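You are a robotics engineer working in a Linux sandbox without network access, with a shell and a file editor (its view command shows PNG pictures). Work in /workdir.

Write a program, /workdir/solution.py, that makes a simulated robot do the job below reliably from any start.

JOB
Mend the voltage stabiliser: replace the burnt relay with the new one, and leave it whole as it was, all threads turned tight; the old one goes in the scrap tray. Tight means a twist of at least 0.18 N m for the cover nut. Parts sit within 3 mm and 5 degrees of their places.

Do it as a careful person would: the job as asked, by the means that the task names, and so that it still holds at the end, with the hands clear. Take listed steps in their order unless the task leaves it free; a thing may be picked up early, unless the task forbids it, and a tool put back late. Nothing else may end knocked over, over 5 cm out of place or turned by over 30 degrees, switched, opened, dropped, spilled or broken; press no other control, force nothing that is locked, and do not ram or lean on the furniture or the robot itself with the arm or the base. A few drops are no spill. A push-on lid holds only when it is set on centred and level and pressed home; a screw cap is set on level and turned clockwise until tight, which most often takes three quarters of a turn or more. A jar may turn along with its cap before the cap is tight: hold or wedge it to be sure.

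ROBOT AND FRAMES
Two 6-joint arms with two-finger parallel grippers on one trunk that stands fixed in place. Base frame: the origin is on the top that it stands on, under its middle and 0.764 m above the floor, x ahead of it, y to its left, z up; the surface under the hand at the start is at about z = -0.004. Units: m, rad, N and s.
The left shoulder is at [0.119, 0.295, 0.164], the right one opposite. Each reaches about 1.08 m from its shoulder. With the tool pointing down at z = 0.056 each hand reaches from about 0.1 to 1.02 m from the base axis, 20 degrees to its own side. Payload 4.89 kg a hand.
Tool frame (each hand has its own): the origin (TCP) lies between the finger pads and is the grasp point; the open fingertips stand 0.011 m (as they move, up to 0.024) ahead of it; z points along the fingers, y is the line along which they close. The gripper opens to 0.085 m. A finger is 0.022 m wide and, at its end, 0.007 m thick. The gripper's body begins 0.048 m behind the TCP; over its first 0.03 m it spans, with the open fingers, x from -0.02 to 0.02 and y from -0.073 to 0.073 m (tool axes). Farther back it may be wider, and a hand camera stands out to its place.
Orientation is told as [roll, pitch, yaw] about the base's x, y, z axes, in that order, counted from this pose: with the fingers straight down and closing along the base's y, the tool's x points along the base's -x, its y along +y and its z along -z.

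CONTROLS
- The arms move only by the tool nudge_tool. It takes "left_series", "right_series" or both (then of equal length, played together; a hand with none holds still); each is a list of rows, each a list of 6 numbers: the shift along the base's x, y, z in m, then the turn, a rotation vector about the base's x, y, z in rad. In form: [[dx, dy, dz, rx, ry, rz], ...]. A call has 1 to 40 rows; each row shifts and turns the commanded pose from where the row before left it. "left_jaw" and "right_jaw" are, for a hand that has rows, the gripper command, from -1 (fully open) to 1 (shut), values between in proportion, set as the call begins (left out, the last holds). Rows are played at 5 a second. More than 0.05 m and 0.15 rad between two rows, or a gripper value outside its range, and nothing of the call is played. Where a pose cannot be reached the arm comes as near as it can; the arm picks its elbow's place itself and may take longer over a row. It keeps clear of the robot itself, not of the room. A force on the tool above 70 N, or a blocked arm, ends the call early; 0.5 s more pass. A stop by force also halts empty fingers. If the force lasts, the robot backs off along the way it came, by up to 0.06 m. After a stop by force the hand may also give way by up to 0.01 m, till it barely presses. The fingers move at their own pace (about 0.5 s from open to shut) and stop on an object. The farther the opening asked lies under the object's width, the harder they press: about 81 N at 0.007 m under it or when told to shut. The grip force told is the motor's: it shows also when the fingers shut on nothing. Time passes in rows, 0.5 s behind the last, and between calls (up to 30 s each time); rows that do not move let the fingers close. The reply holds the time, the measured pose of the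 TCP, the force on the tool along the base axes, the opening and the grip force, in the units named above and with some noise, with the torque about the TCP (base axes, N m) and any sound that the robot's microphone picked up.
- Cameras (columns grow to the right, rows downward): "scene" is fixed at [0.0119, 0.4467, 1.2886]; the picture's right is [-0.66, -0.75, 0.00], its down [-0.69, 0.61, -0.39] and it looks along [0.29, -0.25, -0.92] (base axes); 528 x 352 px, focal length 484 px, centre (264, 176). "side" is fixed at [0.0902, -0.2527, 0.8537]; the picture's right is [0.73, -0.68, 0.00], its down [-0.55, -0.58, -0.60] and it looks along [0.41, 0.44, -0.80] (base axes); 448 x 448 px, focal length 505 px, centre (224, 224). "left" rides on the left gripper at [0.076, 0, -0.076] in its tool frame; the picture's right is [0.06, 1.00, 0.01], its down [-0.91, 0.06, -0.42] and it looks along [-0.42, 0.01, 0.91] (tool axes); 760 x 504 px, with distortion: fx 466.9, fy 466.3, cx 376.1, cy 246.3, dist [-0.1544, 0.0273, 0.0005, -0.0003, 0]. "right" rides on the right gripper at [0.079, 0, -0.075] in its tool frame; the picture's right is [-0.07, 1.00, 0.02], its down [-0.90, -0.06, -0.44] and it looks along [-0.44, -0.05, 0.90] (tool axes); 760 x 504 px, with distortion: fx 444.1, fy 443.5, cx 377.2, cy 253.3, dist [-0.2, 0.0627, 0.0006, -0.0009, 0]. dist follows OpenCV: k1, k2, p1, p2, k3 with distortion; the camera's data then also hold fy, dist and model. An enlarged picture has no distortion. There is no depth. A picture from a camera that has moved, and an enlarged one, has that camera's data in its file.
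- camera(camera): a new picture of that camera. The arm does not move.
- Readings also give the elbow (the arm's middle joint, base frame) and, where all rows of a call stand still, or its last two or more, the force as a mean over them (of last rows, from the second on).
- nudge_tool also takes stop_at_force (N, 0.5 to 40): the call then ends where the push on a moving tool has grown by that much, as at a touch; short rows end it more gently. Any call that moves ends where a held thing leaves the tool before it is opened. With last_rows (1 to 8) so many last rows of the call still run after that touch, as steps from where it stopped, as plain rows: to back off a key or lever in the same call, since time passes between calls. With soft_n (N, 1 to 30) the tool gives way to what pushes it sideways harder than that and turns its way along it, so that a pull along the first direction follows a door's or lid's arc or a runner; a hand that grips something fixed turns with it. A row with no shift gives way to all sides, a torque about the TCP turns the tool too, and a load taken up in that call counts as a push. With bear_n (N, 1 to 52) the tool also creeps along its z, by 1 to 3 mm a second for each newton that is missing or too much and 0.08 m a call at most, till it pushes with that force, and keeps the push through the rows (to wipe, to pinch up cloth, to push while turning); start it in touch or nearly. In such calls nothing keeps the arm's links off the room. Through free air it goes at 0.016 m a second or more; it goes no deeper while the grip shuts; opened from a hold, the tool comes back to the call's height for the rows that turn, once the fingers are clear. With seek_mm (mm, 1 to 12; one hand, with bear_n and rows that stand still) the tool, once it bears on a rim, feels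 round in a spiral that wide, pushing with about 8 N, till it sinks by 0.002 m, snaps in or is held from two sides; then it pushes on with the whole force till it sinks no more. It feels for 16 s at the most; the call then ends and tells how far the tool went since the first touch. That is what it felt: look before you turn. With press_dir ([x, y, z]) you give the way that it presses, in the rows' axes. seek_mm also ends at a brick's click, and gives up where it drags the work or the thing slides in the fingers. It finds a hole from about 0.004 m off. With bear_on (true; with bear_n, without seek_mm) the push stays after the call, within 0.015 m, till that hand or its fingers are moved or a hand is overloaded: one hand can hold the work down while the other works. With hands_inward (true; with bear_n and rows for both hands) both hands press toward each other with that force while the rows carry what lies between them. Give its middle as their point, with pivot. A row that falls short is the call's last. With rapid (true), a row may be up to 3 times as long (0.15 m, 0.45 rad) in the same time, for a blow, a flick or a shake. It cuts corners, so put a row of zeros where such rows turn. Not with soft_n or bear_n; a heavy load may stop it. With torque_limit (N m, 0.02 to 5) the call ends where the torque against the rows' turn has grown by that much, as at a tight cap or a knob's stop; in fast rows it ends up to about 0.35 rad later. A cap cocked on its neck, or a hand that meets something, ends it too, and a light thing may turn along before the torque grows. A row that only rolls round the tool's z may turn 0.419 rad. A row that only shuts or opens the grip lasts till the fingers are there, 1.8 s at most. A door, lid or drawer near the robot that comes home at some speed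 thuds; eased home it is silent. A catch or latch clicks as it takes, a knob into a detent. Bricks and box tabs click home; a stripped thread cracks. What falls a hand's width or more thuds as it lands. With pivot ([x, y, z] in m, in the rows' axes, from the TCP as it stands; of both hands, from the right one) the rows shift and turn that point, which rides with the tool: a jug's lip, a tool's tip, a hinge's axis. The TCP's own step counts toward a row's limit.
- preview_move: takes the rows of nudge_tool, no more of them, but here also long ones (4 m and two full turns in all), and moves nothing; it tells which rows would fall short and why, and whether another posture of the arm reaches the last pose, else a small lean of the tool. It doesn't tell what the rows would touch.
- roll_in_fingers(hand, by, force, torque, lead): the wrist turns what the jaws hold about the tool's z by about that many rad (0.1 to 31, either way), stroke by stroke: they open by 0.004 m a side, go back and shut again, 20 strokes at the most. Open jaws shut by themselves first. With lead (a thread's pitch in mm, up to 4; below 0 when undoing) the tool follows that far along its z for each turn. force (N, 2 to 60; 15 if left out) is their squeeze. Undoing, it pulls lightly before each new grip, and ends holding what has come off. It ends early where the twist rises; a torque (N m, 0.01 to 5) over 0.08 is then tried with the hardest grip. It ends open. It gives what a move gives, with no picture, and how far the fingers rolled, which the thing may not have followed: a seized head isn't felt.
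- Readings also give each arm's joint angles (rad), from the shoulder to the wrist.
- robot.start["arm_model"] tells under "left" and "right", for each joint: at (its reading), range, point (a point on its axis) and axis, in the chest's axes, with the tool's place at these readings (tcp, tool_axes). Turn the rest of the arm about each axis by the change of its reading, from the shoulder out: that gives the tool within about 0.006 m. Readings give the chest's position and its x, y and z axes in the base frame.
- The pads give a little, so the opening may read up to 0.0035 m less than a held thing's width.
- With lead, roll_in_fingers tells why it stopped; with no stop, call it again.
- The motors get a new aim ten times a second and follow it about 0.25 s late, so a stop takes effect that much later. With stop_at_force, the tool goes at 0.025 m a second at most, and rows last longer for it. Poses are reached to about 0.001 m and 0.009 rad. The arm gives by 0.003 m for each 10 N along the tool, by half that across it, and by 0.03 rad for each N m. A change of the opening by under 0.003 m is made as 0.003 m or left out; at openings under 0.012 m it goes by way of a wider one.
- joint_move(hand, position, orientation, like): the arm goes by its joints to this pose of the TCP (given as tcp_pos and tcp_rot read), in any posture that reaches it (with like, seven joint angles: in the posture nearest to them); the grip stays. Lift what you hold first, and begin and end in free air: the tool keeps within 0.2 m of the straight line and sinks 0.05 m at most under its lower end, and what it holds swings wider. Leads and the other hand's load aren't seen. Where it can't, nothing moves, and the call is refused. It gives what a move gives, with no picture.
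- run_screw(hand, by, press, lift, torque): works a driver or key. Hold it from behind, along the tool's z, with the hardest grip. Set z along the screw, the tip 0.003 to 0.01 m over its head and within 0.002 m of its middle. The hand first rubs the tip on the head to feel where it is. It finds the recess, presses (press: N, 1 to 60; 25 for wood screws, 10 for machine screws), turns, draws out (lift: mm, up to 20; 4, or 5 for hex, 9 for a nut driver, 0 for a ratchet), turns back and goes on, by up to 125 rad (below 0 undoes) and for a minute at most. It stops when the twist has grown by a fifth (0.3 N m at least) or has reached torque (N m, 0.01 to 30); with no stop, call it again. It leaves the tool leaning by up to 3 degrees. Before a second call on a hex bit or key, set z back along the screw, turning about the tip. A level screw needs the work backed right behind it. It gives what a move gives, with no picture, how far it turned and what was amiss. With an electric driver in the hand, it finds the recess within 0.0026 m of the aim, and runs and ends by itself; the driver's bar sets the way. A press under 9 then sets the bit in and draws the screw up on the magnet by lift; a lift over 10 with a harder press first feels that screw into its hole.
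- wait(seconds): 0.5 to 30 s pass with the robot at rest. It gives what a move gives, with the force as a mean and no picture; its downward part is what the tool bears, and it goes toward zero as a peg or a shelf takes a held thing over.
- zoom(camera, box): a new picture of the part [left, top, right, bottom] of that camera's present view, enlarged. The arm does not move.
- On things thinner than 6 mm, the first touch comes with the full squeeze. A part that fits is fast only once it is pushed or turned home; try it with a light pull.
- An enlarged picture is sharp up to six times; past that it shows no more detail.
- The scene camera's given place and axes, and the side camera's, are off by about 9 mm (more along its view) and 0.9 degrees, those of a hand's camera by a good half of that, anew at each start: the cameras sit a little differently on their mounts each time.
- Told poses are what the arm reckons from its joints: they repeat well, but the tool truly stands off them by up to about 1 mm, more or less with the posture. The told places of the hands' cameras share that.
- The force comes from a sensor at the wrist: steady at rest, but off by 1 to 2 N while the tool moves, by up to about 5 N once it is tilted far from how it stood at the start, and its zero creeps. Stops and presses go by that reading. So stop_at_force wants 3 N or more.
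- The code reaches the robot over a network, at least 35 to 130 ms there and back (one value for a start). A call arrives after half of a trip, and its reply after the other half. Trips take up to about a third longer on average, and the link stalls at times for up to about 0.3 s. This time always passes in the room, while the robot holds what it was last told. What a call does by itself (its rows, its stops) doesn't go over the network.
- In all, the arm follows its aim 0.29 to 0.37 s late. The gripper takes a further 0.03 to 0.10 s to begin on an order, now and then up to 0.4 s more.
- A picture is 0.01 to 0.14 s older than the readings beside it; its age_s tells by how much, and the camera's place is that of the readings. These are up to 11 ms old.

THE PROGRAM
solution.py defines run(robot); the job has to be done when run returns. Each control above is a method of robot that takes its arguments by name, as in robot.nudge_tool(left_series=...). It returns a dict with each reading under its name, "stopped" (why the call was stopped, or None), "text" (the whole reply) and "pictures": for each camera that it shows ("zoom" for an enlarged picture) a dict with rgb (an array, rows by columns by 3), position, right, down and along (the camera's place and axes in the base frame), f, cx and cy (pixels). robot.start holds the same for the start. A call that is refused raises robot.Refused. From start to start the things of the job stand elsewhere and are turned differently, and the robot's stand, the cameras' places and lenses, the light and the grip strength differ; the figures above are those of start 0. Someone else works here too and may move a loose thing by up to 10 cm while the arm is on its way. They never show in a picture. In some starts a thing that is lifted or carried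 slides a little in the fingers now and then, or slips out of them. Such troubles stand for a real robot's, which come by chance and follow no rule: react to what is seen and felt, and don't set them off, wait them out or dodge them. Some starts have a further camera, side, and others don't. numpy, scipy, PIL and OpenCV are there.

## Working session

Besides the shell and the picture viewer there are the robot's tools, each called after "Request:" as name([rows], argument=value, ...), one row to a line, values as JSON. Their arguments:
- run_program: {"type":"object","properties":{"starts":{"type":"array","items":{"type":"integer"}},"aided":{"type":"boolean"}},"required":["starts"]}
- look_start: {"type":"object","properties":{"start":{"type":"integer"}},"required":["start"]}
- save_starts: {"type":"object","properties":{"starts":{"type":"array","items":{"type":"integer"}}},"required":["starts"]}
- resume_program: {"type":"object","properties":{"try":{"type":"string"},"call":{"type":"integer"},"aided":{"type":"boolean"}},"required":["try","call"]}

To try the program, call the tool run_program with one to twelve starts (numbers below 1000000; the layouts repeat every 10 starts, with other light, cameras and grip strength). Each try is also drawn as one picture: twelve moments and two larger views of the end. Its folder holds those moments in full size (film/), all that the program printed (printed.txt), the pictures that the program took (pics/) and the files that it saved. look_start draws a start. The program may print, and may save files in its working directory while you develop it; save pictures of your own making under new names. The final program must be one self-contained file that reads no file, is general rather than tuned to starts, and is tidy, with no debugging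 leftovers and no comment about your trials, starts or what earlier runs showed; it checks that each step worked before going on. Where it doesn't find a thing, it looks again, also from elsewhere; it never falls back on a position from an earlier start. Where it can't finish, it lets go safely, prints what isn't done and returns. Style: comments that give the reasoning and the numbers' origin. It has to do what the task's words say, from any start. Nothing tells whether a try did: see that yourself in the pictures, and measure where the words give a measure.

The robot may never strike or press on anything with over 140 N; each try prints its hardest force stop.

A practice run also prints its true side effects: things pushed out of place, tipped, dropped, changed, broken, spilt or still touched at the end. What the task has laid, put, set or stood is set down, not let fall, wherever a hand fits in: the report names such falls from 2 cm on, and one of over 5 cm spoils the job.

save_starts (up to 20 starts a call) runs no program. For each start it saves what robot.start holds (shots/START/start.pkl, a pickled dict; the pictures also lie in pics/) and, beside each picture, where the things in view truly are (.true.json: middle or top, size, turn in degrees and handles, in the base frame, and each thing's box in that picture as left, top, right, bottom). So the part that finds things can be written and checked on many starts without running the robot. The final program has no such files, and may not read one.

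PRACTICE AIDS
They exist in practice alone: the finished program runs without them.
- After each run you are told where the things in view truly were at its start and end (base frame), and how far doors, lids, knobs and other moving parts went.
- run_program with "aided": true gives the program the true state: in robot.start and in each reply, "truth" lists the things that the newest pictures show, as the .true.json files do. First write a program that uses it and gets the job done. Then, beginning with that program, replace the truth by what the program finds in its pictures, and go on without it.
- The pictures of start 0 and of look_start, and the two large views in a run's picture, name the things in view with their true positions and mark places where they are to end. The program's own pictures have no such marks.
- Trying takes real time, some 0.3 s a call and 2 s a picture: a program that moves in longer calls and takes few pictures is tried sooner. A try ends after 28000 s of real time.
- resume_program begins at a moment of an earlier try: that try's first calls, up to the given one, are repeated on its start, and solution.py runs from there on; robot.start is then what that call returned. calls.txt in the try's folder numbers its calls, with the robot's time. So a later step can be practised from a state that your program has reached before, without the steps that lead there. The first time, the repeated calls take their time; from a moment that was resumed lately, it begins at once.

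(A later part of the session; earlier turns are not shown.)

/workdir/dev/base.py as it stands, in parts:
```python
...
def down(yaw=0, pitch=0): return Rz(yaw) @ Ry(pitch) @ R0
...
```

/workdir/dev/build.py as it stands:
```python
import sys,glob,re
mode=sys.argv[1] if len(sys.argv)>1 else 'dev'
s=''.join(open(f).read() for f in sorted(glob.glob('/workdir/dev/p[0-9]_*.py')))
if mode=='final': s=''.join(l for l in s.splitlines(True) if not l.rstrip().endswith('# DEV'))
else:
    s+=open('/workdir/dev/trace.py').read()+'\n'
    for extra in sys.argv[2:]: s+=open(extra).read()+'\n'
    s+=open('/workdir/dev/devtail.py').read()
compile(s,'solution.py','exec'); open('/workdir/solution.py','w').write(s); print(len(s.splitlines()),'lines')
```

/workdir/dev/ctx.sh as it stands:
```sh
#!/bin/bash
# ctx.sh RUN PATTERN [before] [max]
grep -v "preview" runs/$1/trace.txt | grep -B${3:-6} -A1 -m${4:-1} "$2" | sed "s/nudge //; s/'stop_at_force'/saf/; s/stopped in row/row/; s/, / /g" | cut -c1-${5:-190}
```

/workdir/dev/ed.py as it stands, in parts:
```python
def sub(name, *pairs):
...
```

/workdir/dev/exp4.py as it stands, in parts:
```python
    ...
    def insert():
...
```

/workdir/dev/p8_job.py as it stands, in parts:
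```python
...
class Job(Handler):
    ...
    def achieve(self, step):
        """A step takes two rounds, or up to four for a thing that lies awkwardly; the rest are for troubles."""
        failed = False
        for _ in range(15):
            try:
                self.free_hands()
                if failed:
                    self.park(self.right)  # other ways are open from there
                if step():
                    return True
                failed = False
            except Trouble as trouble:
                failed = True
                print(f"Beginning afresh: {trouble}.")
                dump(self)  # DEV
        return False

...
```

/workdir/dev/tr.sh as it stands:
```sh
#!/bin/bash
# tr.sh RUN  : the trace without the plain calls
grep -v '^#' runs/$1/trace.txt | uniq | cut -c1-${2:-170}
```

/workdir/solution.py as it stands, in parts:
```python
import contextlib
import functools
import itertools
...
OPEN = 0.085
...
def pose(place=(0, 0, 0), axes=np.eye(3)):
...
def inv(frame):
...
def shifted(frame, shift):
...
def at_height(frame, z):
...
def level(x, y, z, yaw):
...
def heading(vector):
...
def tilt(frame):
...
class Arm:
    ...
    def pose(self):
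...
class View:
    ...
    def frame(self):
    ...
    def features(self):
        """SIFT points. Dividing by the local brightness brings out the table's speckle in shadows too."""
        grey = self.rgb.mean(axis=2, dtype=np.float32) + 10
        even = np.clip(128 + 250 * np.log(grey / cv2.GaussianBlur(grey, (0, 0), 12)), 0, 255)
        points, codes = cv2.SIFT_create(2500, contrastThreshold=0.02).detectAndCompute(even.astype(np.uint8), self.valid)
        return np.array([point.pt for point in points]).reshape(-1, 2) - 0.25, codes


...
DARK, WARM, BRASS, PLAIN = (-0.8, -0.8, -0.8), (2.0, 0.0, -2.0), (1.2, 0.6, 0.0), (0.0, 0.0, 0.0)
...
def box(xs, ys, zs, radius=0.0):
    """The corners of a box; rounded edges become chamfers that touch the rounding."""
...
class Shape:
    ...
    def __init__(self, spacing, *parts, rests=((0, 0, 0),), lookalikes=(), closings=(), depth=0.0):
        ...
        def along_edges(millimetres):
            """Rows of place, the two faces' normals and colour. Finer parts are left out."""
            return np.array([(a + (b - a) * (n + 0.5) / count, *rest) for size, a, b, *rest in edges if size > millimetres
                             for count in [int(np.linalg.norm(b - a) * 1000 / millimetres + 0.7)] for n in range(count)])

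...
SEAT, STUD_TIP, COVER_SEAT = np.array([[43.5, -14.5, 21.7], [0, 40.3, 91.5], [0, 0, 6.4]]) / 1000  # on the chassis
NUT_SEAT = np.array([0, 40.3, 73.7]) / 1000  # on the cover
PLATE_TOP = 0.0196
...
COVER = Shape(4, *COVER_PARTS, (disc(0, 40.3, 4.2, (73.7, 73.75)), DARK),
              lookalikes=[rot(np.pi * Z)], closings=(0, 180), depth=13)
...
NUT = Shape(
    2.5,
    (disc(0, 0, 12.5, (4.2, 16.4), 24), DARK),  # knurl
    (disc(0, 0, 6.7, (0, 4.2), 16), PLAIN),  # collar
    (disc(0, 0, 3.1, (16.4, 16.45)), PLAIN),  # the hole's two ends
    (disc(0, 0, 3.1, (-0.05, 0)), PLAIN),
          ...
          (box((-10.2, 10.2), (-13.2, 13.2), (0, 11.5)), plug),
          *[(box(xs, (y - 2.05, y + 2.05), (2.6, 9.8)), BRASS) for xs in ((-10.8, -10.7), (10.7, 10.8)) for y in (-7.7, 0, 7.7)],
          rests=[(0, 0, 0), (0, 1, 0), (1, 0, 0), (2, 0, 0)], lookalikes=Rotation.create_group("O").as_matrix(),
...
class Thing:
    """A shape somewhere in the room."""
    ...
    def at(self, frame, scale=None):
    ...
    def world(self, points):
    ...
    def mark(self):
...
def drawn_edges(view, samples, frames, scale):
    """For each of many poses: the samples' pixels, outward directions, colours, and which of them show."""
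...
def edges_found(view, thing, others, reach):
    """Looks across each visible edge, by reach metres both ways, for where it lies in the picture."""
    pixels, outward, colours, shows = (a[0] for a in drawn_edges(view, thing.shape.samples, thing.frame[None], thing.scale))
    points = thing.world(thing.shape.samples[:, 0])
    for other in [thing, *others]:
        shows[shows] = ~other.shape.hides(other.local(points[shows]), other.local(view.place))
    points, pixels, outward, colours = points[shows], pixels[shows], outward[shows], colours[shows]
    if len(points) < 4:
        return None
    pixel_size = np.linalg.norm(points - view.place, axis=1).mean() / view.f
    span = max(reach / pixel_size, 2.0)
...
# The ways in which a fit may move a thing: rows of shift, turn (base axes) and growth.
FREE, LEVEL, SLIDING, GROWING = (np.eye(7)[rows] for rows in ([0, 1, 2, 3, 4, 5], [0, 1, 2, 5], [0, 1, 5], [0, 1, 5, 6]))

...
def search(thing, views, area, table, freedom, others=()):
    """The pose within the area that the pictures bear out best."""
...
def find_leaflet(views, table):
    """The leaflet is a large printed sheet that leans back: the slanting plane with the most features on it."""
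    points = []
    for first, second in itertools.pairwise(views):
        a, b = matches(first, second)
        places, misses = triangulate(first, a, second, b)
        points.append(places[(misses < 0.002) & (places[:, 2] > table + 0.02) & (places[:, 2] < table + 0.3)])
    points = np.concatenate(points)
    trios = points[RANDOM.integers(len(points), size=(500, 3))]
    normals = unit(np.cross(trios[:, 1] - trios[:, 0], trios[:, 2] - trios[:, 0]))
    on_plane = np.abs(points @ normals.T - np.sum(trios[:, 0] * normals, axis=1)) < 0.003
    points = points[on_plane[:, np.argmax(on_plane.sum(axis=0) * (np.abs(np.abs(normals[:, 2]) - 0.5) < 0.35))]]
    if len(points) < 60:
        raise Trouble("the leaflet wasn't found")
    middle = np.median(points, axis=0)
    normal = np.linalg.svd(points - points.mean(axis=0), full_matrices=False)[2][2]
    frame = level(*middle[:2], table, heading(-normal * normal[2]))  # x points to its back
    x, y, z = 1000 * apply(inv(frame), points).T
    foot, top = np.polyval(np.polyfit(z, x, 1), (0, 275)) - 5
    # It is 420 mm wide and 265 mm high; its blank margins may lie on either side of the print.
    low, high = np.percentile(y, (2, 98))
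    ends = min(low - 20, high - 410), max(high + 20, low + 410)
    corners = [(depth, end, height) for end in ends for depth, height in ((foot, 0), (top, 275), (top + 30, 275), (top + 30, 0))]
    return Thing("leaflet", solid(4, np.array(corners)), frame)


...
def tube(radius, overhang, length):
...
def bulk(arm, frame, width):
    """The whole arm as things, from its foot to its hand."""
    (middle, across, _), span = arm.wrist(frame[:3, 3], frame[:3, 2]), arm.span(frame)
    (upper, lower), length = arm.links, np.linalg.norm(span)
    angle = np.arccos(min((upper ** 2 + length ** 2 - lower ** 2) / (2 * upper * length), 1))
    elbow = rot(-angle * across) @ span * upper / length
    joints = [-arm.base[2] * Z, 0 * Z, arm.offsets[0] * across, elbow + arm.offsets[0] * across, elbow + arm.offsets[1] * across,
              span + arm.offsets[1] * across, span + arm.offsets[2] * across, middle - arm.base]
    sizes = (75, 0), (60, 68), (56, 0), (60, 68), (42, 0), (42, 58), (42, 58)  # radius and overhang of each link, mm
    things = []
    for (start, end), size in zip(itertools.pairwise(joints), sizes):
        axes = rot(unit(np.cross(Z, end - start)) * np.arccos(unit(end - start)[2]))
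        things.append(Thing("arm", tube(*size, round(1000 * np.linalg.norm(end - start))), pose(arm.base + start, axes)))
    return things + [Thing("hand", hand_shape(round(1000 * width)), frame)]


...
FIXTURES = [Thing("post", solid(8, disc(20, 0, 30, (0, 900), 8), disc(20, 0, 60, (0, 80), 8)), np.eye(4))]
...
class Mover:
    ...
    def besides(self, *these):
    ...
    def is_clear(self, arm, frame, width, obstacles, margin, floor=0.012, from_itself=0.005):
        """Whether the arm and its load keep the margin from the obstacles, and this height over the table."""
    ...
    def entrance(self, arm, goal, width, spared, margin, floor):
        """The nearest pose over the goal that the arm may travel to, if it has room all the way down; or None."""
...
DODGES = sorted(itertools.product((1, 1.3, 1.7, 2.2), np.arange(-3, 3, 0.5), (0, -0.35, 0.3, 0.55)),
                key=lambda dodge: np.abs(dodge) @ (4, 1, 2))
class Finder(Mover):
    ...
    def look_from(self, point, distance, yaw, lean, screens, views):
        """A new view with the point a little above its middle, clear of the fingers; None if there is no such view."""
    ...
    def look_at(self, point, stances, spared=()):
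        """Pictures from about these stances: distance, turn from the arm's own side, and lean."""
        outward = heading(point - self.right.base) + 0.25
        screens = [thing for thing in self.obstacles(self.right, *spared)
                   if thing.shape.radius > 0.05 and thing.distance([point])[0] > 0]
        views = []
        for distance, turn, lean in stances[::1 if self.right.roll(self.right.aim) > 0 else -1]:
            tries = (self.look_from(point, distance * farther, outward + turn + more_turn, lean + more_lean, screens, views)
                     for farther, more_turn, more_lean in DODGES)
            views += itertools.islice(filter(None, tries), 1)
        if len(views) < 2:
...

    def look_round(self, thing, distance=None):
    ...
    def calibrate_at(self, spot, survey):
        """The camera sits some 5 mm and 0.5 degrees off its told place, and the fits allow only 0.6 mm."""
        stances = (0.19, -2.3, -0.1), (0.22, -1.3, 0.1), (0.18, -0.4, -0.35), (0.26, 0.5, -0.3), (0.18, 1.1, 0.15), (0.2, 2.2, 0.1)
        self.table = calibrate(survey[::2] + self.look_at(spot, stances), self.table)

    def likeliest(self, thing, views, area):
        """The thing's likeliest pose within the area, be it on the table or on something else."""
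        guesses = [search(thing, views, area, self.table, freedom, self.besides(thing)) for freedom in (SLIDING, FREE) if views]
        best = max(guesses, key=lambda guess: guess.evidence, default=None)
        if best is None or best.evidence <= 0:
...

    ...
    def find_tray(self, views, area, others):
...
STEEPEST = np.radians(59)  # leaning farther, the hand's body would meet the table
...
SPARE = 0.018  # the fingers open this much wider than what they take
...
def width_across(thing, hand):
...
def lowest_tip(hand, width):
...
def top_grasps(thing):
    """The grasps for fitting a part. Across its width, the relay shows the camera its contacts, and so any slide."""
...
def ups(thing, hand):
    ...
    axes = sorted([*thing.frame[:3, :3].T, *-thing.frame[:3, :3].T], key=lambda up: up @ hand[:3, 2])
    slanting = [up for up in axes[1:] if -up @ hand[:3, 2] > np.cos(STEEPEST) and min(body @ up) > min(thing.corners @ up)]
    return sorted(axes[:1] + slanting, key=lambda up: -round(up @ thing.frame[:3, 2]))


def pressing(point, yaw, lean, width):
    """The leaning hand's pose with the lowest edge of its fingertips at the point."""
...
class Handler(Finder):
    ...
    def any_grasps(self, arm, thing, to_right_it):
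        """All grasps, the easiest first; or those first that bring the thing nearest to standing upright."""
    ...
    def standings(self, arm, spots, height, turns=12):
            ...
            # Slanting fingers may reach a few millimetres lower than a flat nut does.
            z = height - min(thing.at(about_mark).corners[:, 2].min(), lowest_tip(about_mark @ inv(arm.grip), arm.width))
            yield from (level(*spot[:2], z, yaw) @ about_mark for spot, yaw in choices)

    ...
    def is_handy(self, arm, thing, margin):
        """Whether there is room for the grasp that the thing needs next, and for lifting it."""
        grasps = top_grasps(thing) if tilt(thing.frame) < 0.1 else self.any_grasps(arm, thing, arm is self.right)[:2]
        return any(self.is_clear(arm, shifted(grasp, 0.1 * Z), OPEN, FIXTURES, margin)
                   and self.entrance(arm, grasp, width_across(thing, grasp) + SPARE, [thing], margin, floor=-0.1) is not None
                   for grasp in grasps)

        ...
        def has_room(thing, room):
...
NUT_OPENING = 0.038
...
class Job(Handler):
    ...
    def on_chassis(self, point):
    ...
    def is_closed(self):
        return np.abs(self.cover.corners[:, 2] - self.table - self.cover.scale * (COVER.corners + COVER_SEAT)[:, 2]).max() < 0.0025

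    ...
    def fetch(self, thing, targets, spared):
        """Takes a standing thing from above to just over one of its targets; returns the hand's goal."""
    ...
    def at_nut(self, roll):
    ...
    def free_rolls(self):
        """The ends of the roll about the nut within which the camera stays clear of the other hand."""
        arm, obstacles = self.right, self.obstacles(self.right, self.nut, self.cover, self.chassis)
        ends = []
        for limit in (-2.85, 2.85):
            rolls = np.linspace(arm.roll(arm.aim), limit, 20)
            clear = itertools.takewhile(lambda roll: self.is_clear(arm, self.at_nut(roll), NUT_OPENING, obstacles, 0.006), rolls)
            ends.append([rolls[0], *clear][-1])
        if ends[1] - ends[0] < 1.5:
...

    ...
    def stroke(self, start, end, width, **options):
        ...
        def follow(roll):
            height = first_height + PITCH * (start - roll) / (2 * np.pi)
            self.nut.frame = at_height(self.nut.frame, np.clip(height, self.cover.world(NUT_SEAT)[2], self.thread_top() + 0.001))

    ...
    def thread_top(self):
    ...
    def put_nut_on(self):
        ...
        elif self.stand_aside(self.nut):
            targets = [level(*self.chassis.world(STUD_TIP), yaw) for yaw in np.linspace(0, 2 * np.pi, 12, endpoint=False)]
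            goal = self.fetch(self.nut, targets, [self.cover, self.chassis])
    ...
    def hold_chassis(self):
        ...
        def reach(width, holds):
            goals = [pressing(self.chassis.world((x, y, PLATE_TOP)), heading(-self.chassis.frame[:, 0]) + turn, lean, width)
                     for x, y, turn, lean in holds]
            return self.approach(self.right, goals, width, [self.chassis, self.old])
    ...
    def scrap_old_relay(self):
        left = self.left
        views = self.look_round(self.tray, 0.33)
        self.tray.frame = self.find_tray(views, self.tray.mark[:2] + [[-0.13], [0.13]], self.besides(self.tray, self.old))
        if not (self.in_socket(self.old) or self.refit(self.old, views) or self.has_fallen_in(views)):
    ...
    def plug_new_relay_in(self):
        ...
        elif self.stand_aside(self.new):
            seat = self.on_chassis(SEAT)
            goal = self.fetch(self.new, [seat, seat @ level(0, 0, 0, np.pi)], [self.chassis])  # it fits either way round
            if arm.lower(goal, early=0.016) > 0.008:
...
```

```bash
cd /workdir && cp -r dev dev_backup_027 && python - <<'E'
import sys; sys.path.insert(0,'dev')
from ed import *
sub('p1','import contextlib\n','''"""Mends the voltage stabiliser: nut off, cover off, burnt relay to the tray, new relay in, cover on, nut tight.

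The right hand's camera is calibrated on the table's speckles. Every part is then found by fitting a model of
its edges to pictures from several sides, and every move is checked against those models. The right hand does
the fitting, the left one pulls the burnt relay, and whichever is free holds the light box down.
Each step looks before it acts and again afterward, so it can begin afresh when a part has slipped or been moved.
"""

import contextlib
''')
sub('p2','''        even = np.clip(128 + 250 * np.log(grey / cv2.GaussianBlur(grey, (0, 0), 12)), 0, 255)
        points, codes = cv2.SIFT_create(2500, contrastThreshold=0.02).detectAndCompute(even.astype(np.uint8), self.valid)''',
'''        even = np.clip(128 + 250 * np.log(grey / cv2.GaussianBlur(grey, (0, 0), 12)), 0, 255).astype(np.uint8)
        points, codes = cv2.SIFT_create(2500, contrastThreshold=0.02).detectAndCompute(even, self.valid)''')
sub('p3','''            return np.array([(a + (b - a) * (n + 0.5) / count, *rest) for size, a, b, *rest in edges if size > millimetres
                             for count in [int(np.linalg.norm(b - a) * 1000 / millimetres + 0.7)] for n in range(count)])''',
'''            rows = []
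            for size, a, b, *rest in edges:
                count = int(np.linalg.norm(b - a) * 1000 / millimetres + 0.7) if size > millimetres else 0
                rows += [(a + (b - a) * (n + 0.5) / count, *rest) for n in range(count)]
            return np.array(rows)''',
'''          *[(box(xs, (y - 2.05, y + 2.05), (2.6, 9.8)), BRASS) for xs in ((-10.8, -10.7), (10.7, 10.8)) for y in (-7.7, 0, 7.7)],''',
'''          *[(box(xs, (y - 2.05, y + 2.05), (2.6, 9.8)), BRASS)  # contacts
            for xs in ((-10.8, -10.7), (10.7, 10.8)) for y in (-7.7, 0, 7.7)],''')
sub('p4','''    pixels, outward, colours, shows = (a[0] for a in drawn_edges(view, thing.shape.samples, thing.frame[None], thing.scale))''',
'''    drawn = drawn_edges(view, thing.shape.samples, thing.frame[None], thing.scale)
    pixels, outward, colours, shows = (column[0] for column in drawn)''',
'''FREE, LEVEL, SLIDING, GROWING = (np.eye(7)[rows] for rows in ([0, 1, 2, 3, 4, 5], [0, 1, 2, 5], [0, 1, 5], [0, 1, 5, 6]))''',
'''FREE, LEVEL, SLIDING, GROWING = (np.eye(7)[rows] for rows in (range(6), [0, 1, 2, 5], [0, 1, 5], [0, 1, 5, 6]))''',
'''    corners = [(depth, end, height) for end in ends for depth, height in ((foot, 0), (top, 275), (top + 30, 275), (top + 30, 0))]''',
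'''    profile = (foot, 0), (top, 275), (top + 30, 275), (top + 30, 0)
    corners = [(depth, end, height) for end in ends for depth, height in profile]''')
sub('p5','''    joints = [-arm.base[2] * Z, 0 * Z, arm.offsets[0] * across, elbow + arm.offsets[0] * across, elbow + arm.offsets[1] * across,
              span + arm.offsets[1] * across, span + arm.offsets[2] * across, middle - arm.base]''',
'''    to_upper_arm, to_forearm, to_wrist = np.outer(arm.offsets, across)
    joints = [-arm.base[2] * Z, 0 * Z, to_upper_arm, elbow + to_upper_arm, elbow + to_forearm,
              span + to_forearm, span + to_wrist, middle - arm.base]''',
'''        things.append(Thing("arm", tube(*size, round(1000 * np.linalg.norm(end - start))), pose(arm.base + start, axes)))''',
'''        shape = tube(*size, round(1000 * np.linalg.norm(end - start)))
        things.append(Thing("arm", shape, pose(arm.base + start, axes)))''')
sub('p6','''            tries = (self.look_from(point, distance * farther, outward + turn + more_turn, lean + more_lean, screens, views)
                     for farther, more_turn, more_lean in DODGES)''',
'''            tries = (self.look_from(point, distance * farther, outward + turn + aside, lean + flatter, screens, views)
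                     for farther, aside, flatter in DODGES)''',
'''        stances = (0.19, -2.3, -0.1), (0.22, -1.3, 0.1), (0.18, -0.4, -0.35), (0.26, 0.5, -0.3), (0.18, 1.1, 0.15), (0.2, 2.2, 0.1)''',
'''        stances = [(0.19, -2.3, -0.1), (0.22, -1.3, 0.1), (0.18, -0.4, -0.35),
                   (0.26, 0.5, -0.3), (0.18, 1.1, 0.15), (0.2, 2.2, 0.1)]''',
'''        guesses = [search(thing, views, area, self.table, freedom, self.besides(thing)) for freedom in (SLIDING, FREE) if views]''',
'''        guesses = [search(thing, views, area, self.table, freedom, self.besides(thing))
                   for freedom in (SLIDING, FREE) if views]''')
sub('p7','''    slanting = [up for up in axes[1:] if -up @ hand[:3, 2] > np.cos(STEEPEST) and min(body @ up) > min(thing.corners @ up)]''',
'''    slanting = [up for up in axes[1:]
                if -up @ hand[:3, 2] > np.cos(STEEPEST) and min(body @ up) > min(thing.corners @ up)]''',
'''            z = height - min(thing.at(about_mark).corners[:, 2].min(), lowest_tip(about_mark @ inv(arm.grip), arm.width))
            yield from (level(*spot[:2], z, yaw) @ about_mark for spot, yaw in choices)''',
'''            lowest = min(thing.at(about_mark).corners[:, 2].min(), lowest_tip(about_mark @ inv(arm.grip), arm.width))
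            yield from (level(*spot[:2], height - lowest, yaw) @ about_mark for spot, yaw in choices)''',
'''        grasps = top_grasps(thing) if tilt(thing.frame) < 0.1 else self.any_grasps(arm, thing, arm is self.right)[:2]
        return any(self.is_clear(arm, shifted(grasp, 0.1 * Z), OPEN, FIXTURES, margin)
                   and self.entrance(arm, grasp, width_across(thing, grasp) + SPARE, [thing], margin, floor=-0.1) is not None
                   for grasp in grasps)''',
'''        def has_room(grasp):
            width = width_across(thing, grasp) + SPARE
            return (self.is_clear(arm, shifted(grasp, 0.1 * Z), OPEN, FIXTURES, margin)
                    and self.entrance(arm, grasp, width, [thing], margin, floor=-0.1) is not None)

        grasps = top_grasps(thing) if tilt(thing.frame) < 0.1 else self.any_grasps(arm, thing, arm is self.right)[:2]
        return any(map(has_room, grasps))''')
sub('p8','''        return np.abs(self.cover.corners[:, 2] - self.table - self.cover.scale * (COVER.corners + COVER_SEAT)[:, 2]).max() < 0.0025''',
'''        seated = self.table + self.cover.scale * (COVER.corners + COVER_SEAT)[:, 2]
        return np.abs(self.cover.corners[:, 2] - seated).max() < 0.0025''',
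'''        arm, obstacles = self.right, self.obstacles(self.right, self.nut, self.cover, self.chassis)
        ends = []
''','''        def has_room(roll):
            return self.is_clear(arm, self.at_nut(roll), NUT_OPENING, obstacles, 0.006)

        arm, obstacles = self.right, self.obstacles(self.right, self.nut, self.cover, self.chassis)
        ends = []
''',
'''            clear = itertools.takewhile(lambda roll: self.is_clear(arm, self.at_nut(roll), NUT_OPENING, obstacles, 0.006), rolls)
            ends.append([rolls[0], *clear][-1])''','''            ends.append([rolls[0], *itertools.takewhile(has_room, rolls)][-1])''',
'''            self.nut.frame = at_height(self.nut.frame, np.clip(height, self.cover.world(NUT_SEAT)[2], self.thread_top() + 0.001))''',
'''            ends = self.cover.world(NUT_SEAT)[2], self.thread_top() + 0.001
            self.nut.frame = at_height(self.nut.frame, np.clip(height, *ends))''',
'''            targets = [level(*self.chassis.world(STUD_TIP), yaw) for yaw in np.linspace(0, 2 * np.pi, 12, endpoint=False)]''',
'''            targets = [level(*self.chassis.world(STUD_TIP), yaw) for yaw in NUT.closings]''',
'''            goals = [pressing(self.chassis.world((x, y, PLATE_TOP)), heading(-self.chassis.frame[:, 0]) + turn, lean, width)
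                     for x, y, turn, lean in holds]''','''            inward = heading(-self.chassis.frame[:, 0])
            goals = [pressing(self.chassis.world((x, y, PLATE_TOP)), inward + turn, lean, width)
                     for x, y, turn, lean in holds]''',
'''        views = self.look_round(self.tray, 0.33)
        self.tray.frame = self.find_tray(views, self.tray.mark[:2] + [[-0.13], [0.13]], self.besides(self.tray, self.old))''',
'''        views, nearby = self.look_round(self.tray, 0.33), self.tray.mark[:2] + [[-0.13], [0.13]]
        self.tray.frame = self.find_tray(views, nearby, self.besides(self.tray, self.old))''',
'''            seat = self.on_chassis(SEAT)
            goal = self.fetch(self.new, [seat, seat @ level(0, 0, 0, np.pi)], [self.chassis])  # it fits either way round''',
'''            seats = [self.on_chassis(SEAT) @ level(0, 0, 0, yaw) for yaw in (0, np.pi)]  # it fits either way round
            goal = self.fetch(self.new, seats, [self.chassis])''')
E
python dev/build.py final; awk 'length($0) > 120' solution.py; python dev/build.py; nproc; time OMP_NUM_THREADS=1 python dev/plansim.py "range(40)" 0
```

```text
1697 lines
1772 lines
2
failed 0 of 40 cpu [12.51 15.25 16.37] rows [2200.5 2302.5 2335. ] pics [57. 57. 57.]
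real	4m28.565s
user	8m38.631s
sys	0m0.199s
```

```bash
cd /workdir && python - <<'E'
import sys; sys.path.insert(0,'dev')
from ed import *
sub('p8','''            except Trouble as trouble:
                failed = True''','''            except (Trouble, ValueError, cv2.error) as trouble:  # the last two: a picture with too little to go by
                failed = True''')
E
python dev/build.py
```

```text
1772 lines
```

Request:
run_program(starts=[40,41,42,43,44,45,46,47,48,49], aided=true)

```text
start 40: the program ran to its end; ended at 816 s after 419 calls; force stops 0; side effects: none; picture: runs/028_start40/film.png
truly, at the start (base frame, m): stabiliser chassis middle [0.413, 0.147, 0.042], turned -110.0 degrees; stabiliser cover middle [0.412, 0.147, 0.052], turned -110.0 degrees; new relay middle [0.314, -0.081, 0.009], turned -75.0 degrees; cover nut middle [0.451, 0.133, 0.084], turned -110.0 degrees; scrap top [0.364, 0.345, 0.0], turned -91.0 degrees; stabiliser leaflet middle [0.688, 0.032, 0.128], turned -90.0 degrees; scrap tray middle [0.364, 0.345, 0.01], turned -91.0 degrees
truly, at the end (base frame, m): stabiliser chassis middle [0.412, 0.147, 0.042], turned -111.0 degrees; stabiliser cover middle [0.413, 0.146, 0.052], turned -111.0 degrees; new relay middle [0.383, 0.112, 0.04], turned 70.0 degrees; cover nut middle [0.45, 0.132, 0.084], turned 82.0 degrees; burnt relay middle [0.364, 0.345, 0.021], turned -110.0 degrees; scrap top [0.364, 0.345, 0.0], turned -91.0 degrees; white lamp wire middle [0.777, 0.795, 0.206]; scrap tray middle [0.364, 0.345, 0.01], turned -91.0 degrees
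The stabiliser is mended.

start 41: the program ran to its end; ended at 876 s after 459 calls; force stops 0; side effects: none; picture: runs/028_start41/film.png
truly, at the start (base frame, m): stabiliser chassis middle [0.401, 0.114, 0.036], turned -83.0 degrees; stabiliser cover middle [0.401, 0.114, 0.046], turned -83.0 degrees; new relay middle [0.321, -0.072, 0.004], turned -105.0 degrees; cover nut middle [0.441, 0.118, 0.079], turned -109.0 degrees; scrap top [0.28, 0.369, -0.005], turned -70.0 degrees; stabiliser leaflet middle [0.661, 0.241, 0.123], turned -84.0 degrees; white lamp wire middle [0.73, 0.823, 0.201]
truly, at the end (base frame, m): stabiliser chassis middle [0.399, 0.11, 0.036], turned -85.0 degrees; stabiliser cover middle [0.4, 0.11, 0.046], turned -85.0 degrees; new relay middle [0.388, 0.066, 0.034], turned -85.0 degrees; cover nut middle [0.439, 0.114, 0.078], turned -63.0 degrees; burnt relay middle [0.279, 0.373, 0.016], turned -114.0 degrees; scrap top [0.281, 0.369, -0.005], turned -70.0 degrees; white lamp wire middle [0.73, 0.823, 0.201]
Beginning afresh: the new relay is no longer where it was. | The stabiliser is mended.

start 42: the program ran to its end; ended at 917 s after 486 calls; force stops 0; side effects: none; picture: runs/028_start42/film.png
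truly, at the start (base frame, m): stabiliser chassis middle [0.423, 0.108, 0.043], turned -108.0 degrees; stabiliser cover middle [0.423, 0.108, 0.053], turned -108.0 degrees; new relay middle [0.309, -0.086, 0.01], turned -104.0 degrees; cover nut middle [0.463, 0.095, 0.086], turned -108.0 degrees; scrap top [0.373, 0.336, 0.0], turned -85.0 degrees; stabiliser leaflet middle [0.685, -0.006, 0.129], turned -106.0 degrees; scrap tray middle [0.373, 0.336, 0.01], turned -85.0 degrees; white lamp wire middle [0.896, 0.689, 0.206]
truly, at the end (base frame, m): stabiliser chassis middle [0.421, 0.098, 0.043], turned -110.0 degrees; stabiliser cover middle [0.422, 0.097, 0.053], turned -110.0 degrees; new relay middle [0.392, 0.061, 0.041], turned 69.0 degrees; cover nut middle [0.46, 0.084, 0.086], turned 113.0 degrees; burnt relay middle [0.373, 0.337, 0.022], turned -89.0 degrees; scrap top [0.373, 0.336, 0.0], turned -85.0 degrees; scrap tray middle [0.373, 0.336, 0.01], turned -85.0 degrees
Beginning afresh: the nut is no longer where it was. | The stabiliser is mended.

start 43: the program ran to its end; ended at 972 s after 496 calls; force stops 0; side effects: none; picture: runs/028_start43/film.png
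truly, at the start (base frame, m): stabiliser chassis middle [0.35, 0.203, 0.041], turned -79.0 degrees; stabiliser cover middle [0.35, 0.203, 0.051], turned -79.0 degrees; new relay middle [0.297, -0.048, 0.01], turned -88.0 degrees; cover nut middle [0.389, 0.21, 0.083], turned -79.0 degrees; scrap top [0.208, 0.375, 0.001], turned -76.0 degrees; scrap tray middle [0.208, 0.375, 0.012], turned -76.0 degrees; white lamp wire middle [0.64, 0.889, 0.207]
truly, at the end (base frame, m): stabiliser chassis middle [0.351, 0.203, 0.041], turned -79.0 degrees; stabiliser cover middle [0.352, 0.203, 0.051], turned -79.0 degrees; new relay middle [0.345, 0.159, 0.039], turned -79.0 degrees; cover nut middle [0.39, 0.211, 0.083], turned -95.0 degrees; burnt relay middle [0.206, 0.374, 0.022], turned -179.0 degrees; scrap top [0.208, 0.375, 0.001], turned -76.0 degrees; white lamp wire middle [0.64, 0.889, 0.207]; old tape strip middle [0.277, -0.363, -0.001]
Beginning afresh: the new relay is no longer where it was. | The stabiliser is mended.

start 44: the program ran to its end; ended at 853 s after 446 calls; force stops 0; side effects: none; picture: runs/028_start44/film.png
truly, at the start (base frame, m): stabiliser chassis middle [0.322, 0.217, 0.045], turned -115.0 degrees; stabiliser cover middle [0.322, 0.217, 0.055], turned -115.0 degrees; new relay middle [0.281, -0.044, 0.011], turned -95.0 degrees; cover nut middle [0.36, 0.199, 0.088], turned -115.0 degrees; scrap top [0.202, 0.388, 0.001], turned -91.0 degrees; stabiliser leaflet middle [0.642, 0.111, 0.13], turned -64.0 degrees; scrap tray middle [0.202, 0.388, 0.013], turned -91.0 degrees
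truly, at the end (base frame, m): stabiliser chassis middle [0.321, 0.218, 0.045], turned -115.0 degrees; stabiliser cover middle [0.321, 0.218, 0.055], turned -115.0 degrees; new relay middle [0.288, 0.184, 0.043], turned 65.0 degrees; cover nut middle [0.359, 0.2, 0.088], turned 105.0 degrees; burnt relay middle [0.206, 0.388, 0.024], turned 175.0 degrees; scrap top [0.202, 0.388, 0.001], turned -91.0 degrees; white lamp wire middle [0.659, 0.898, 0.207]
Beginning afresh: the cover slid in the fingers. | The stabiliser is mended.

start 45: the program ran to its end; ended at 1092 s after 572 calls; force stops 0; side effects: none; picture: runs/028_start45/film.png
truly, at the start (base frame, m): stabiliser chassis middle [0.307, 0.16, 0.036], turned -71.0 degrees; stabiliser cover middle [0.307, 0.16, 0.046], turned -71.0 degrees; new relay middle [0.278, -0.096, 0.004], turned -49.0 degrees; cover nut middle [0.345, 0.172, 0.078], turned -154.0 degrees; stabiliser leaflet middle [0.521, 0.196, 0.123], turned -68.0 degrees; white lamp wire middle [0.572, 0.853, 0.201]; scrap tray middle [0.213, 0.376, 0.005], turned -70.0 degrees
truly, at the end (base frame, m): stabiliser chassis middle [0.308, 0.16, 0.036], turned -75.0 degrees; stabiliser cover middle [0.309, 0.16, 0.046], turned -75.0 degrees; new relay middle [0.305, 0.116, 0.034], turned 107.0 degrees; cover nut middle [0.346, 0.171, 0.077], turned -79.0 degrees; burnt relay middle [0.212, 0.378, 0.016], turned 158.0 degrees; scrap top [0.213, 0.376, -0.005], turned -70.0 degrees; white lamp wire middle [0.572, 0.853, 0.201]
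Beginning afresh: the cover slipped out of the fingers. | Beginning afresh: the nut slipped out of the fingers. | The stabiliser is mended.

start 46: the program ran to its end; ended at 898 s after 508 calls; force stops 1, the hardest at 70 N; side effects: none; picture: runs/028_start46/film.png
truly, at the start (base frame, m): stabiliser chassis middle [0.313, 0.001, 0.039], turned -64.0 degrees; stabiliser cover middle [0.313, 0.0, 0.049], turned -64.0 degrees; new relay middle [0.187, -0.133, 0.007], turned -95.0 degrees; cover nut middle [0.348, 0.018, 0.08], turned -64.0 degrees; scrap top [0.326, 0.288, -0.002], turned -100.0 degrees; stabiliser leaflet middle [0.531, -0.105, 0.127], turned -106.0 degrees; scrap tray middle [0.326, 0.288, 0.009], turned -100.0 degrees
truly, at the end (base frame, m): stabiliser chassis middle [0.313, 0.002, 0.039], turned -63.0 degrees; stabiliser cover middle [0.526, 0.3, 0.042], turned -93.0 degrees; new relay middle [0.238, -0.197, 0.015], turned -49.0 degrees; cover nut middle [0.399, 0.099, 0.002], turned 8.0 degrees; burnt relay middle [0.326, 0.288, 0.019], turned -103.0 degrees; scrap top [0.326, 0.288, -0.002], turned -100.0 degrees; stabiliser leaflet middle [0.531, -0.105, 0.127], turned -106.0 degrees
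Beginning afresh: the new relay slipped out of the fingers. | Beginning afresh: the new relay slipped out of the fingers. | Beginning afresh: the new relay slipped out of the fingers. | Beginning afresh: the new relay came down on something. | Beginning afresh: the new relay came down on something. | Not done: plug the new relay in; put the cover on; screw the nut tight.

start 47: the program ran to its end; ended at 911 s after 474 calls; force stops 0; side effects: none; picture: runs/028_start47/film.png
truly, at the start (base frame, m): stabiliser chassis middle [0.428, 0.08, 0.044], turned -94.0 degrees; stabiliser cover middle [0.428, 0.08, 0.054], turned -94.0 degrees; new relay middle [0.321, -0.063, 0.013], turned -92.0 degrees; cover nut middle [0.467, 0.077, 0.087], turned 11.0 degrees; scrap top [0.373, 0.353, 0.004], turned -70.0 degrees; stabiliser leaflet middle [0.637, -0.025, 0.133], turned -84.0 degrees; scrap tray middle [0.373, 0.353, 0.015], turned -70.0 degrees; white lamp wire middle [0.897, 0.694, 0.21]
truly, at the end (base frame, m): stabiliser chassis middle [0.429, 0.078, 0.044], turned -94.0 degrees; stabiliser cover middle [0.43, 0.077, 0.054], turned -94.0 degrees; new relay middle [0.412, 0.037, 0.043], turned 85.0 degrees; cover nut middle [0.468, 0.075, 0.085], turned 60.0 degrees; burnt relay middle [0.373, 0.355, 0.025], turned -84.0 degrees; scrap top [0.373, 0.353, 0.004], turned -70.0 degrees; stabiliser leaflet middle [0.637, -0.025, 0.133], turned -84.0 degrees; scrap tray middle [0.373, 0.353, 0.015], turned -70.0 degrees
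The stabiliser is mended.

start 48: the program ran to its end; ended at 857 s after 427 calls; force stops 0; side effects: none; picture: runs/028_start48/film.png
truly, at the start (base frame, m): stabiliser chassis middle [0.45, 0.085, 0.044], turned -126.0 degrees; stabiliser cover middle [0.45, 0.085, 0.054], turned -126.0 degrees; new relay middle [0.305, -0.127, 0.012], turned -73.0 degrees; cover nut middle [0.482, 0.062, 0.086], turned 49.0 degrees; scrap top [0.432, 0.3, 0.003], turned -115.0 degrees; stabiliser leaflet middle [0.698, 0.003, 0.131], turned -85.0 degrees; scrap tray middle [0.432, 0.3, 0.014], turned -115.0 degrees
truly, at the end (base frame, m): stabiliser chassis middle [0.453, 0.08, 0.044], turned -127.0 degrees; stabiliser cover middle [0.454, 0.08, 0.054], turned -127.0 degrees; new relay middle [0.416, 0.055, 0.042], turned -127.0 degrees; cover nut middle [0.485, 0.056, 0.085], turned 33.0 degrees; burnt relay middle [0.432, 0.302, 0.024], turned -107.0 degrees; scrap top [0.432, 0.3, 0.003], turned -115.0 degrees
The stabiliser is mended.

start 49: the program ran to its end; ended at 1005 s after 526 calls; force stops 0; side effects: none; picture: runs/028_start49/film.png
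truly, at the start (base frame, m): stabiliser chassis middle [0.39, 0.149, 0.039], turned -80.0 degrees; stabiliser cover middle [0.39, 0.149, 0.049], turned -80.0 degrees; new relay middle [0.335, -0.039, 0.005], turned -107.0 degrees; cover nut middle [0.431, 0.156, 0.083], turned 88.0 degrees; scrap top [0.271, 0.387, -0.005], turned -89.0 degrees; stabiliser leaflet middle [0.677, 0.198, 0.124], turned -88.0 degrees; scrap tray middle [0.271, 0.387, 0.006], turned -89.0 degrees; white lamp wire middle [0.775, 0.811, 0.202]
truly, at the end (base frame, m): stabiliser chassis middle [0.387, 0.145, 0.039], turned -83.0 degrees; stabiliser cover middle [0.388, 0.144, 0.049], turned -83.0 degrees; new relay middle [0.377, 0.099, 0.037], turned -82.0 degrees; cover nut middle [0.428, 0.15, 0.082], turned 37.0 degrees; burnt relay middle [0.278, 0.388, 0.018], turned -180.0 degrees; scrap top [0.271, 0.387, -0.005], turned -89.0 degrees; white lamp wire middle [0.775, 0.811, 0.202]; scrap tray middle [0.271, 0.387, 0.006], turned -89.0 degrees
Beginning afresh: the cover is no longer where it was. | The stabiliser is mended.
```

```bash
cd /workdir && dev/tr.sh 028_start46 190 | sed -n '/burnt relay in the scrap/,$p' | head -90
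```

```text
== done: put the burnt relay in the scrap tray 590.3
   refit chassis 0.78 531 @[312   2  38] tilt 0 ERR [-1.1  0.2 -1. ] yaw 0.5 truetilt 0
   refit new relay 0.57 78 @[ 260 -181   15] tilt 0 ERR [-1.  -0.4  0.5] yaw -0.1 truetilt 0
   glance new relay 0.65 38 @[ 260 -181   15] tilt 0 ERR [-0.8 -0.3  0.5] yaw -0.7 truetilt 0
Beginning afresh: the new relay slipped out of the fingers.
      at plug_new_relay_in:1647 > fetch:1383 > approach:969 > travel:945 > go:228 > play:216
   refit chassis 0.77 530 @[312   2  38] tilt 0 ERR [-1.   0.2 -0.7] yaw 0.5 truetilt 0
   refit new relay 0.11 -52 @[ 251 -155   55] tilt 22 ERR [24.3 -0.8 47.6] yaw 87.3 truetilt 90
   searched new relay 0.55 112 @[ 227 -154    7] tilt 90 ERR [-0.5 -0.2  0.3] yaw 0.6 truetilt 90
   refit new relay 0.66 151 @[ 227 -154    7] tilt 90 ERR [-0.2 -0.4  0.3] yaw 0.6 truetilt 90
   glance new relay 0.73 65 @[ 227 -154    7] tilt 90 ERR [-0.  -0.   0.3] yaw 0.7 truetilt 90
   refit chassis 0.78 536 @[312   2  38] tilt 0 ERR [-1.1  0.  -1. ] yaw 0.5 truetilt 0
   refit new relay 0.67 161 @[ 243 -185    7] tilt 90 ERR [-0.4  0.   0.3] yaw 0.6 truetilt 90
   glance new relay 0.85 71 @[ 243 -185    7] tilt 90 ERR [-0.4  0.2  0.3] yaw 0.4 truetilt 90
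Beginning afresh: the new relay slipped out of the fingers.
      at plug_new_relay_in:1645 > stand_aside:1370 > put_aside:1363 > put_on_table:1273 > set_down:1245 > approach:969 > travel:945 > go:228 > play:216
   refit chassis 0.78 536 @[312   2  38] tilt 0 ERR [-1. -0. -1.] yaw 0.5 truetilt 0
   refit new relay 0.32 5 @[ 245 -168   18] tilt 33 ERR [-3.4  2.8 10.9] yaw 89.6 truetilt 90
   searched new relay 0.58 123 @[ 247 -171    7] tilt 91 ERR [-0.7  0.2  0. ] yaw -0.8 truetilt 90
   refit new relay 0.61 132 @[ 247 -171    7] tilt 90 ERR [-0.7  0.2  0.3] yaw -0.6 truetilt 90
   glance new relay 0.83 58 @[ 247 -171    7] tilt 90 ERR [-0.7  0.2  0.3] yaw -0.5 truetilt 90
Beginning afresh: the new relay came down on something.
      at plug_new_relay_in:1645 > stand_aside:1370 > put_aside:1363 > put_on_table:1273 > set_down:1247
Beginning afresh: the new relay came down on something.
      at free_hands:1358 > put_aside:1363 > put_on_table:1273 > set_down:1247
Beginning afresh: the new relay came down on something.
      at free_hands:1358 > put_aside:1363 > put_on_table:1273 > set_down:1247
Beginning afresh: the new relay came down on something.
      at free_hands:1358 > put_aside:1363 > put_on_table:1273 > set_down:1247
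Beginning afresh: the new relay came down on something.
      at free_hands:1358 > put_aside:1363 > put_on_table:1273 > set_down:1247
Beginning afresh: the new relay came down on something.
      at free_hands:1358 > put_aside:1363 > put_on_table:1273 > set_down:1247
Beginning afresh: the new relay came down on something.
      at free_hands:1358 > put_aside:1363 > put_on_table:1273 > set_down:1247
Beginning afresh: the new relay came down on something.
      at free_hands:1358 > put_aside:1363 > put_on_table:1273 > set_down:1247
Beginning afresh: the new relay came down on something.
      at free_hands:1358 > put_aside:1363 > put_on_table:1273 > set_down:1247
Beginning afresh: the new relay came down on something.
      at free_hands:1358 > put_aside:1363 > put_on_table:1273 > set_down:1247
Beginning afresh: the new relay came down on something.
      at free_hands:1358 > put_aside:1363 > put_on_table:1273 > set_down:1247
Beginning afresh: the new relay came down on something.
      at free_hands:1358 > put_aside:1363 > put_on_table:1273 > set_down:1247
Not done: plug the new relay in; put the cover on; screw the nut tight.
cpu 92.999639318
```

```bash
cd /workdir && dev/ctx.sh 028_start46 "came down on" 14 3 220; dev/ctx.sh 028_start46 "passed its limit" 5 1 220; grep -v preview runs/028_start46/trace.txt | tail -14 | cut -c1-220
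```

```text
   searched new relay 0.58 123 @[ 247 -171    7] tilt 91 ERR [-0.7  0.2  0. ] yaw -0.8 truetilt 90
#449 t817 r [0.2435 -0.1775 0.0863] [0.003 -0.098 3.087] F [-0.4 -0.3 -0.2] T [0.06 -0.06 0.01] w 0.0847 0.1  stops so far: 1 the hardest at 70 N 
#452 t822 r [0.2358 -0.1597 0.0861] [0.0 -0.103 1.192] F [0.4 0.0 0.0] T [0.02 0.04 -0.01] w 0.0847 0.1  stops so far: 1 the hardest at 70 N 
#455 t827 r [0.2557 -0.158 0.0858] [0.0 -0.094 -0.705] F [-0.1 0.1 0.9] T [-0.01 -0.01 0.0] w 0.0847 0.0  stops so far: 1 the hardest at 70 N 
   refit new relay 0.61 132 @[ 247 -171    7] tilt 90 ERR [-0.7  0.2  0.3] yaw -0.6 truetilt 90
#458 t830 r [0.2557 -0.158 0.0858] [0.0 -0.094 -0.705] F [-0.5 0.1 0.0] T [-0.02 -0.06 0.01] w 0.0847 0.1  stops so far: 1 the hardest at 70 N 
#459 t831 r [0.2557 -0.158 0.0858] [0.0 -0.094 -0.705] F [0.1 -0.2 0.3] T [0.03 0.02 0.01] w 0.05 0.5 {'right_jaw': -0.171} stops so far: 1 the hardest at 70 N 
#460 t837 r [0.2448 -0.1551 0.0803] [-0.003 0.784 1.768] F [0.2 -2.3 0.2] T [0.23 0.03 0.09] w 0.05 0.2  stops so far: 1 the hardest at 70 N 
   glance new relay 0.83 58 @[ 247 -171    7] tilt 90 ERR [-0.7  0.2  0.3] yaw -0.5 truetilt 90
#462 t840 r [0.2451 -0.1556 0.0203] [-0.003 0.784 1.768] F [0.3 -2.8 0.4] T [0.29 0.05 0.1] w 0.05 0.2 {saf: 6} stops so far: 1 the hardest at 70 N 
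#463 t842 r [0.245 -0.1555 0.0205] [-0.003 0.784 1.768] F [0.0 -1.8 0.7] T [0.19 0.05 0.08] w 0.032 94.2 {'right_jaw': 1.0} stops so far: 1 the hardest at 70 N 
#464 t843 r [0.2449 -0.1556 0.0501] [-0.003 0.784 1.768] F [0.3 -2.2 -0.5] T [0.16 0.04 0.06] w 0.032 93.7  stops so far: 1 the hardest at 70 N 
#466 t848 r [0.2497 -0.2097 0.0611] [0.003 -0.785 2.285] F [0.1 1.7 -1.5] T [-0.03 0.09 0.09] w 0.032 93.5  stops so far: 1 the hardest at 70 N 
#467 t849 r [0.2496 -0.2096 0.0577] [0.003 -0.785 2.285] F [0.5 1.2 0.4] T [0.02 0.04 0.05] w 0.032 94.0 {saf: 6} stops so far: 1 the hardest at 70 N | row 3 (right hand): TOUCH 
Beginning afresh: the new relay came down on something.
      at plug_new_relay_in:1645 > stand_aside:1370 > put_aside:1363 > put_on_table:1273 > set_down:1247
#469 t851 r [0.2485 -0.2097 0.0606] [0.003 -0.785 2.285] F [0.5 1.2 -1.4] T [0.02 0.11 0.1] w 0.032 93.5  stops so far: 1 the hardest at 70 N 
#470 t852 r [0.2481 -0.2098 0.0578] [0.005 -0.785 2.285] F [0.3 1.0 0.3] T [-0.03 0.03 0.06] w 0.032 93.6 {saf: 6} stops so far: 1 the hardest at 70 N | row 3 (right hand): TOUCH 
Beginning afresh: the new relay came down on something.
      at free_hands:1358 > put_aside:1363 > put_on_table:1273 > set_down:1247
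#472 t854 r [0.2492 -0.2099 0.0605] [-0.012 -0.787 2.297] F [0.0 1.1 -1.2] T [0.02 0.05 0.06] w 0.032 93.4  stops so far: 1 the hardest at 70 N 
#473 t855 r [0.2496 -0.2099 0.0579] [-0.01 -0.785 2.295] F [0.2 1.2 0.8] T [-0.1 0.03 0.09] w 0.032 93.8 {saf: 6} stops so far: 1 the hardest at 70 N | row 3 (right hand): TOUCH 
Beginning afresh: the new relay came down on something.
      at free_hands:1358 > put_aside:1363 > put_on_table:1273 > set_down:1247
#386 t704 r [0.2272 -0.1544 0.0212] [-0.002 0.004 1.073] F [0.1 0.0 0.9] T [0.0 0.0 0.0] w 0.0605 0.5 {saf: 6}  
#387 t706 r [0.227 -0.1545 0.0214] [0.0 0.004 1.073] F [0.2 0.6 0.5] T [-0.06 0.0 0.01] w 0.0422 93.7 {'right_jaw': 1.0}  
#388 t707 r [0.2269 -0.1545 0.0512] [0.0 0.004 1.073] F [0.1 0.1 -0.9] T [-0.02 0.02 0.0] w 0.0422 93.7   
#390 t711 r [0.2432 -0.1849 0.0516] [-0.002 0.003 0.555] F [0.2 0.9 0.4] T [-0.13 0.03 0.0] w 0.0422 93.7   
#391 t713 r [0.2428 -0.1847 0.0267] [0.002 -0.004 0.548] F [0.2 0.2 0.2] T [-0.02 0.01 0.01] w 0.0422 93.9 {saf: 6}  
#392 t714 r [0.243 -0.1847 0.0216] [0.002 -0.004 0.548] F [0.1 0.1 -0.3] T [0.0 0.0 -0.01] w 0.0422 93.6 {saf: 4} stops so far: 1 the hardest at 70 N | row 5 (right hand): the force on the tool passed its limit at 70 N (
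#393 t716 r [0.243 -0.1846 0.0216] [0.002 0.0 0.546] F [0.0 0.7 0.1] T [-0.1 -0.01 0.01] w 0.0605 0.1 {'right_jaw': -0.416} stops so far: 1 the hardest at 70 N 
      at free_hands:1358 > put_aside:1363 > put_on_table:1273 > set_down:1247
#499 t881 nudge r [0.2489, -0.209, 0.0609] [-0.003, -0.789, 2.29] F [0.1, 1.5, -1.5] T [-0.01, 0.07, 0.08] w 0.032 93.4  stops so far: 1, the hardest at 70 N 
#500 t882 nudge r [0.2488, -0.2098, 0.0576] [-0.002, -0.789, 2.29] F [0.3, 0.9, -0.5] T [0.0, 0.1, 0.09] w 0.032 93.7 {'stop_at_force': 6} stops so far: 1, the hardest at 70 N | stopped in row 3 (right hand): TOUCH 
Beginning afresh: the new relay came down on something.
      at free_hands:1358 > put_aside:1363 > put_on_table:1273 > set_down:1247
#502 t884 nudge r [0.2485, -0.2098, 0.0609] [-0.003, -0.789, 2.29] F [0.2, 1.2, -1.8] T [0.04, 0.11, 0.07] w 0.032 93.8  stops so far: 1, the hardest at 70 N 
#503 t885 nudge r [0.2488, -0.21, 0.0577] [-0.003, -0.789, 2.29] F [0.7, 1.5, 0.3] T [-0.03, 0.04, 0.1] w 0.032 93.6 {'stop_at_force': 6} stops so far: 1, the hardest at 70 N | stopped in row 3 (right hand): TOUCH 
#504 t887 nudge l [0.4497, 0.5801, 0.3598] [0.0, -0.002, 0.002] F [0.5, 0.4, -0.2] T [-0.05, 0.07, 0.01] w 0.0683 0.1 {'left_jaw': -0.607} stops so far: 1, the hardest at 70 N 
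#505 t891 nudge l [0.4491, 0.5799, 0.4595] [-0.002, -0.002, 0.002] F [0.4, 0.7, -0.8] T [-0.08, 0.07, -0.01] w 0.068 0.0 {'stop_at_force': 15} stops so far: 1, the hardest at 70 N 
#506 t892 nudge r [0.249, -0.2102, 0.0577] [-0.003, -0.789, 2.29] F [0.1, 1.3, -1.2] T [0.0, 0.05, 0.07] w 0.032 93.6 {'stop_at_force': 4} stops so far: 1, the hardest at 70 N | stopped in row 2 (right hand): TOUCH 
#507 t894 nudge r [0.2485, -0.2095, 0.0576] [-0.002, -0.789, 2.29] F [0.0, 1.1, -1.0] T [0.03, 0.04, 0.04] w 0.05 0.0 {'right_jaw': -0.176} stops so far: 1, the hardest at 70 N 
#508 t898 nudge r [0.2486, -0.2094, 0.1578] [-0.004, -0.787, 2.29] F [0.4, 1.1, -1.2] T [0.04, 0.11, 0.08] w 0.0503 0.1 {'stop_at_force': 15} stops so far: 1, the hardest at 70 N 
Not done: plug the new relay in; put the cover on; screw the nut tight.
cpu 92.999639318
```

```bash
cd /workdir && for f in runs/*/trace.txt; do n=$(grep -c "passed its limit" $f); if [ $n -gt 0 ]; then echo $f $(grep -o "passed its limit at [0-9]* N" $f | sort | uniq -c) $(grep -o "hardest at [0-9]* N" $f | tail -1); fi; done; grep -l "passed its limit" runs/*/printed.txt | head; sed -n 388,394p runs/028_start46/calls.txt | cut -c1-400
```

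```text
runs/027_start13/trace.txt 2 passed its limit at 70 N hardest at 70 N
runs/028_start46/trace.txt 1 passed its limit at 70 N hardest at 70 N
runs/006_start5/printed.txt
runs/008_start3/printed.txt
runs/008_start4/printed.txt
runs/008_start5/printed.txt
runs/008_start7/printed.txt
runs/008_start8/printed.txt
runs/027_start13/printed.txt
388 707.3 s nudge_tool
389 708.5 s preview_move
390 710.9 s nudge_tool
391 712.8 s nudge_tool
392 714.2 s nudge_tool
393 715.7 s nudge_tool
394 717.8 s nudge_tool
```

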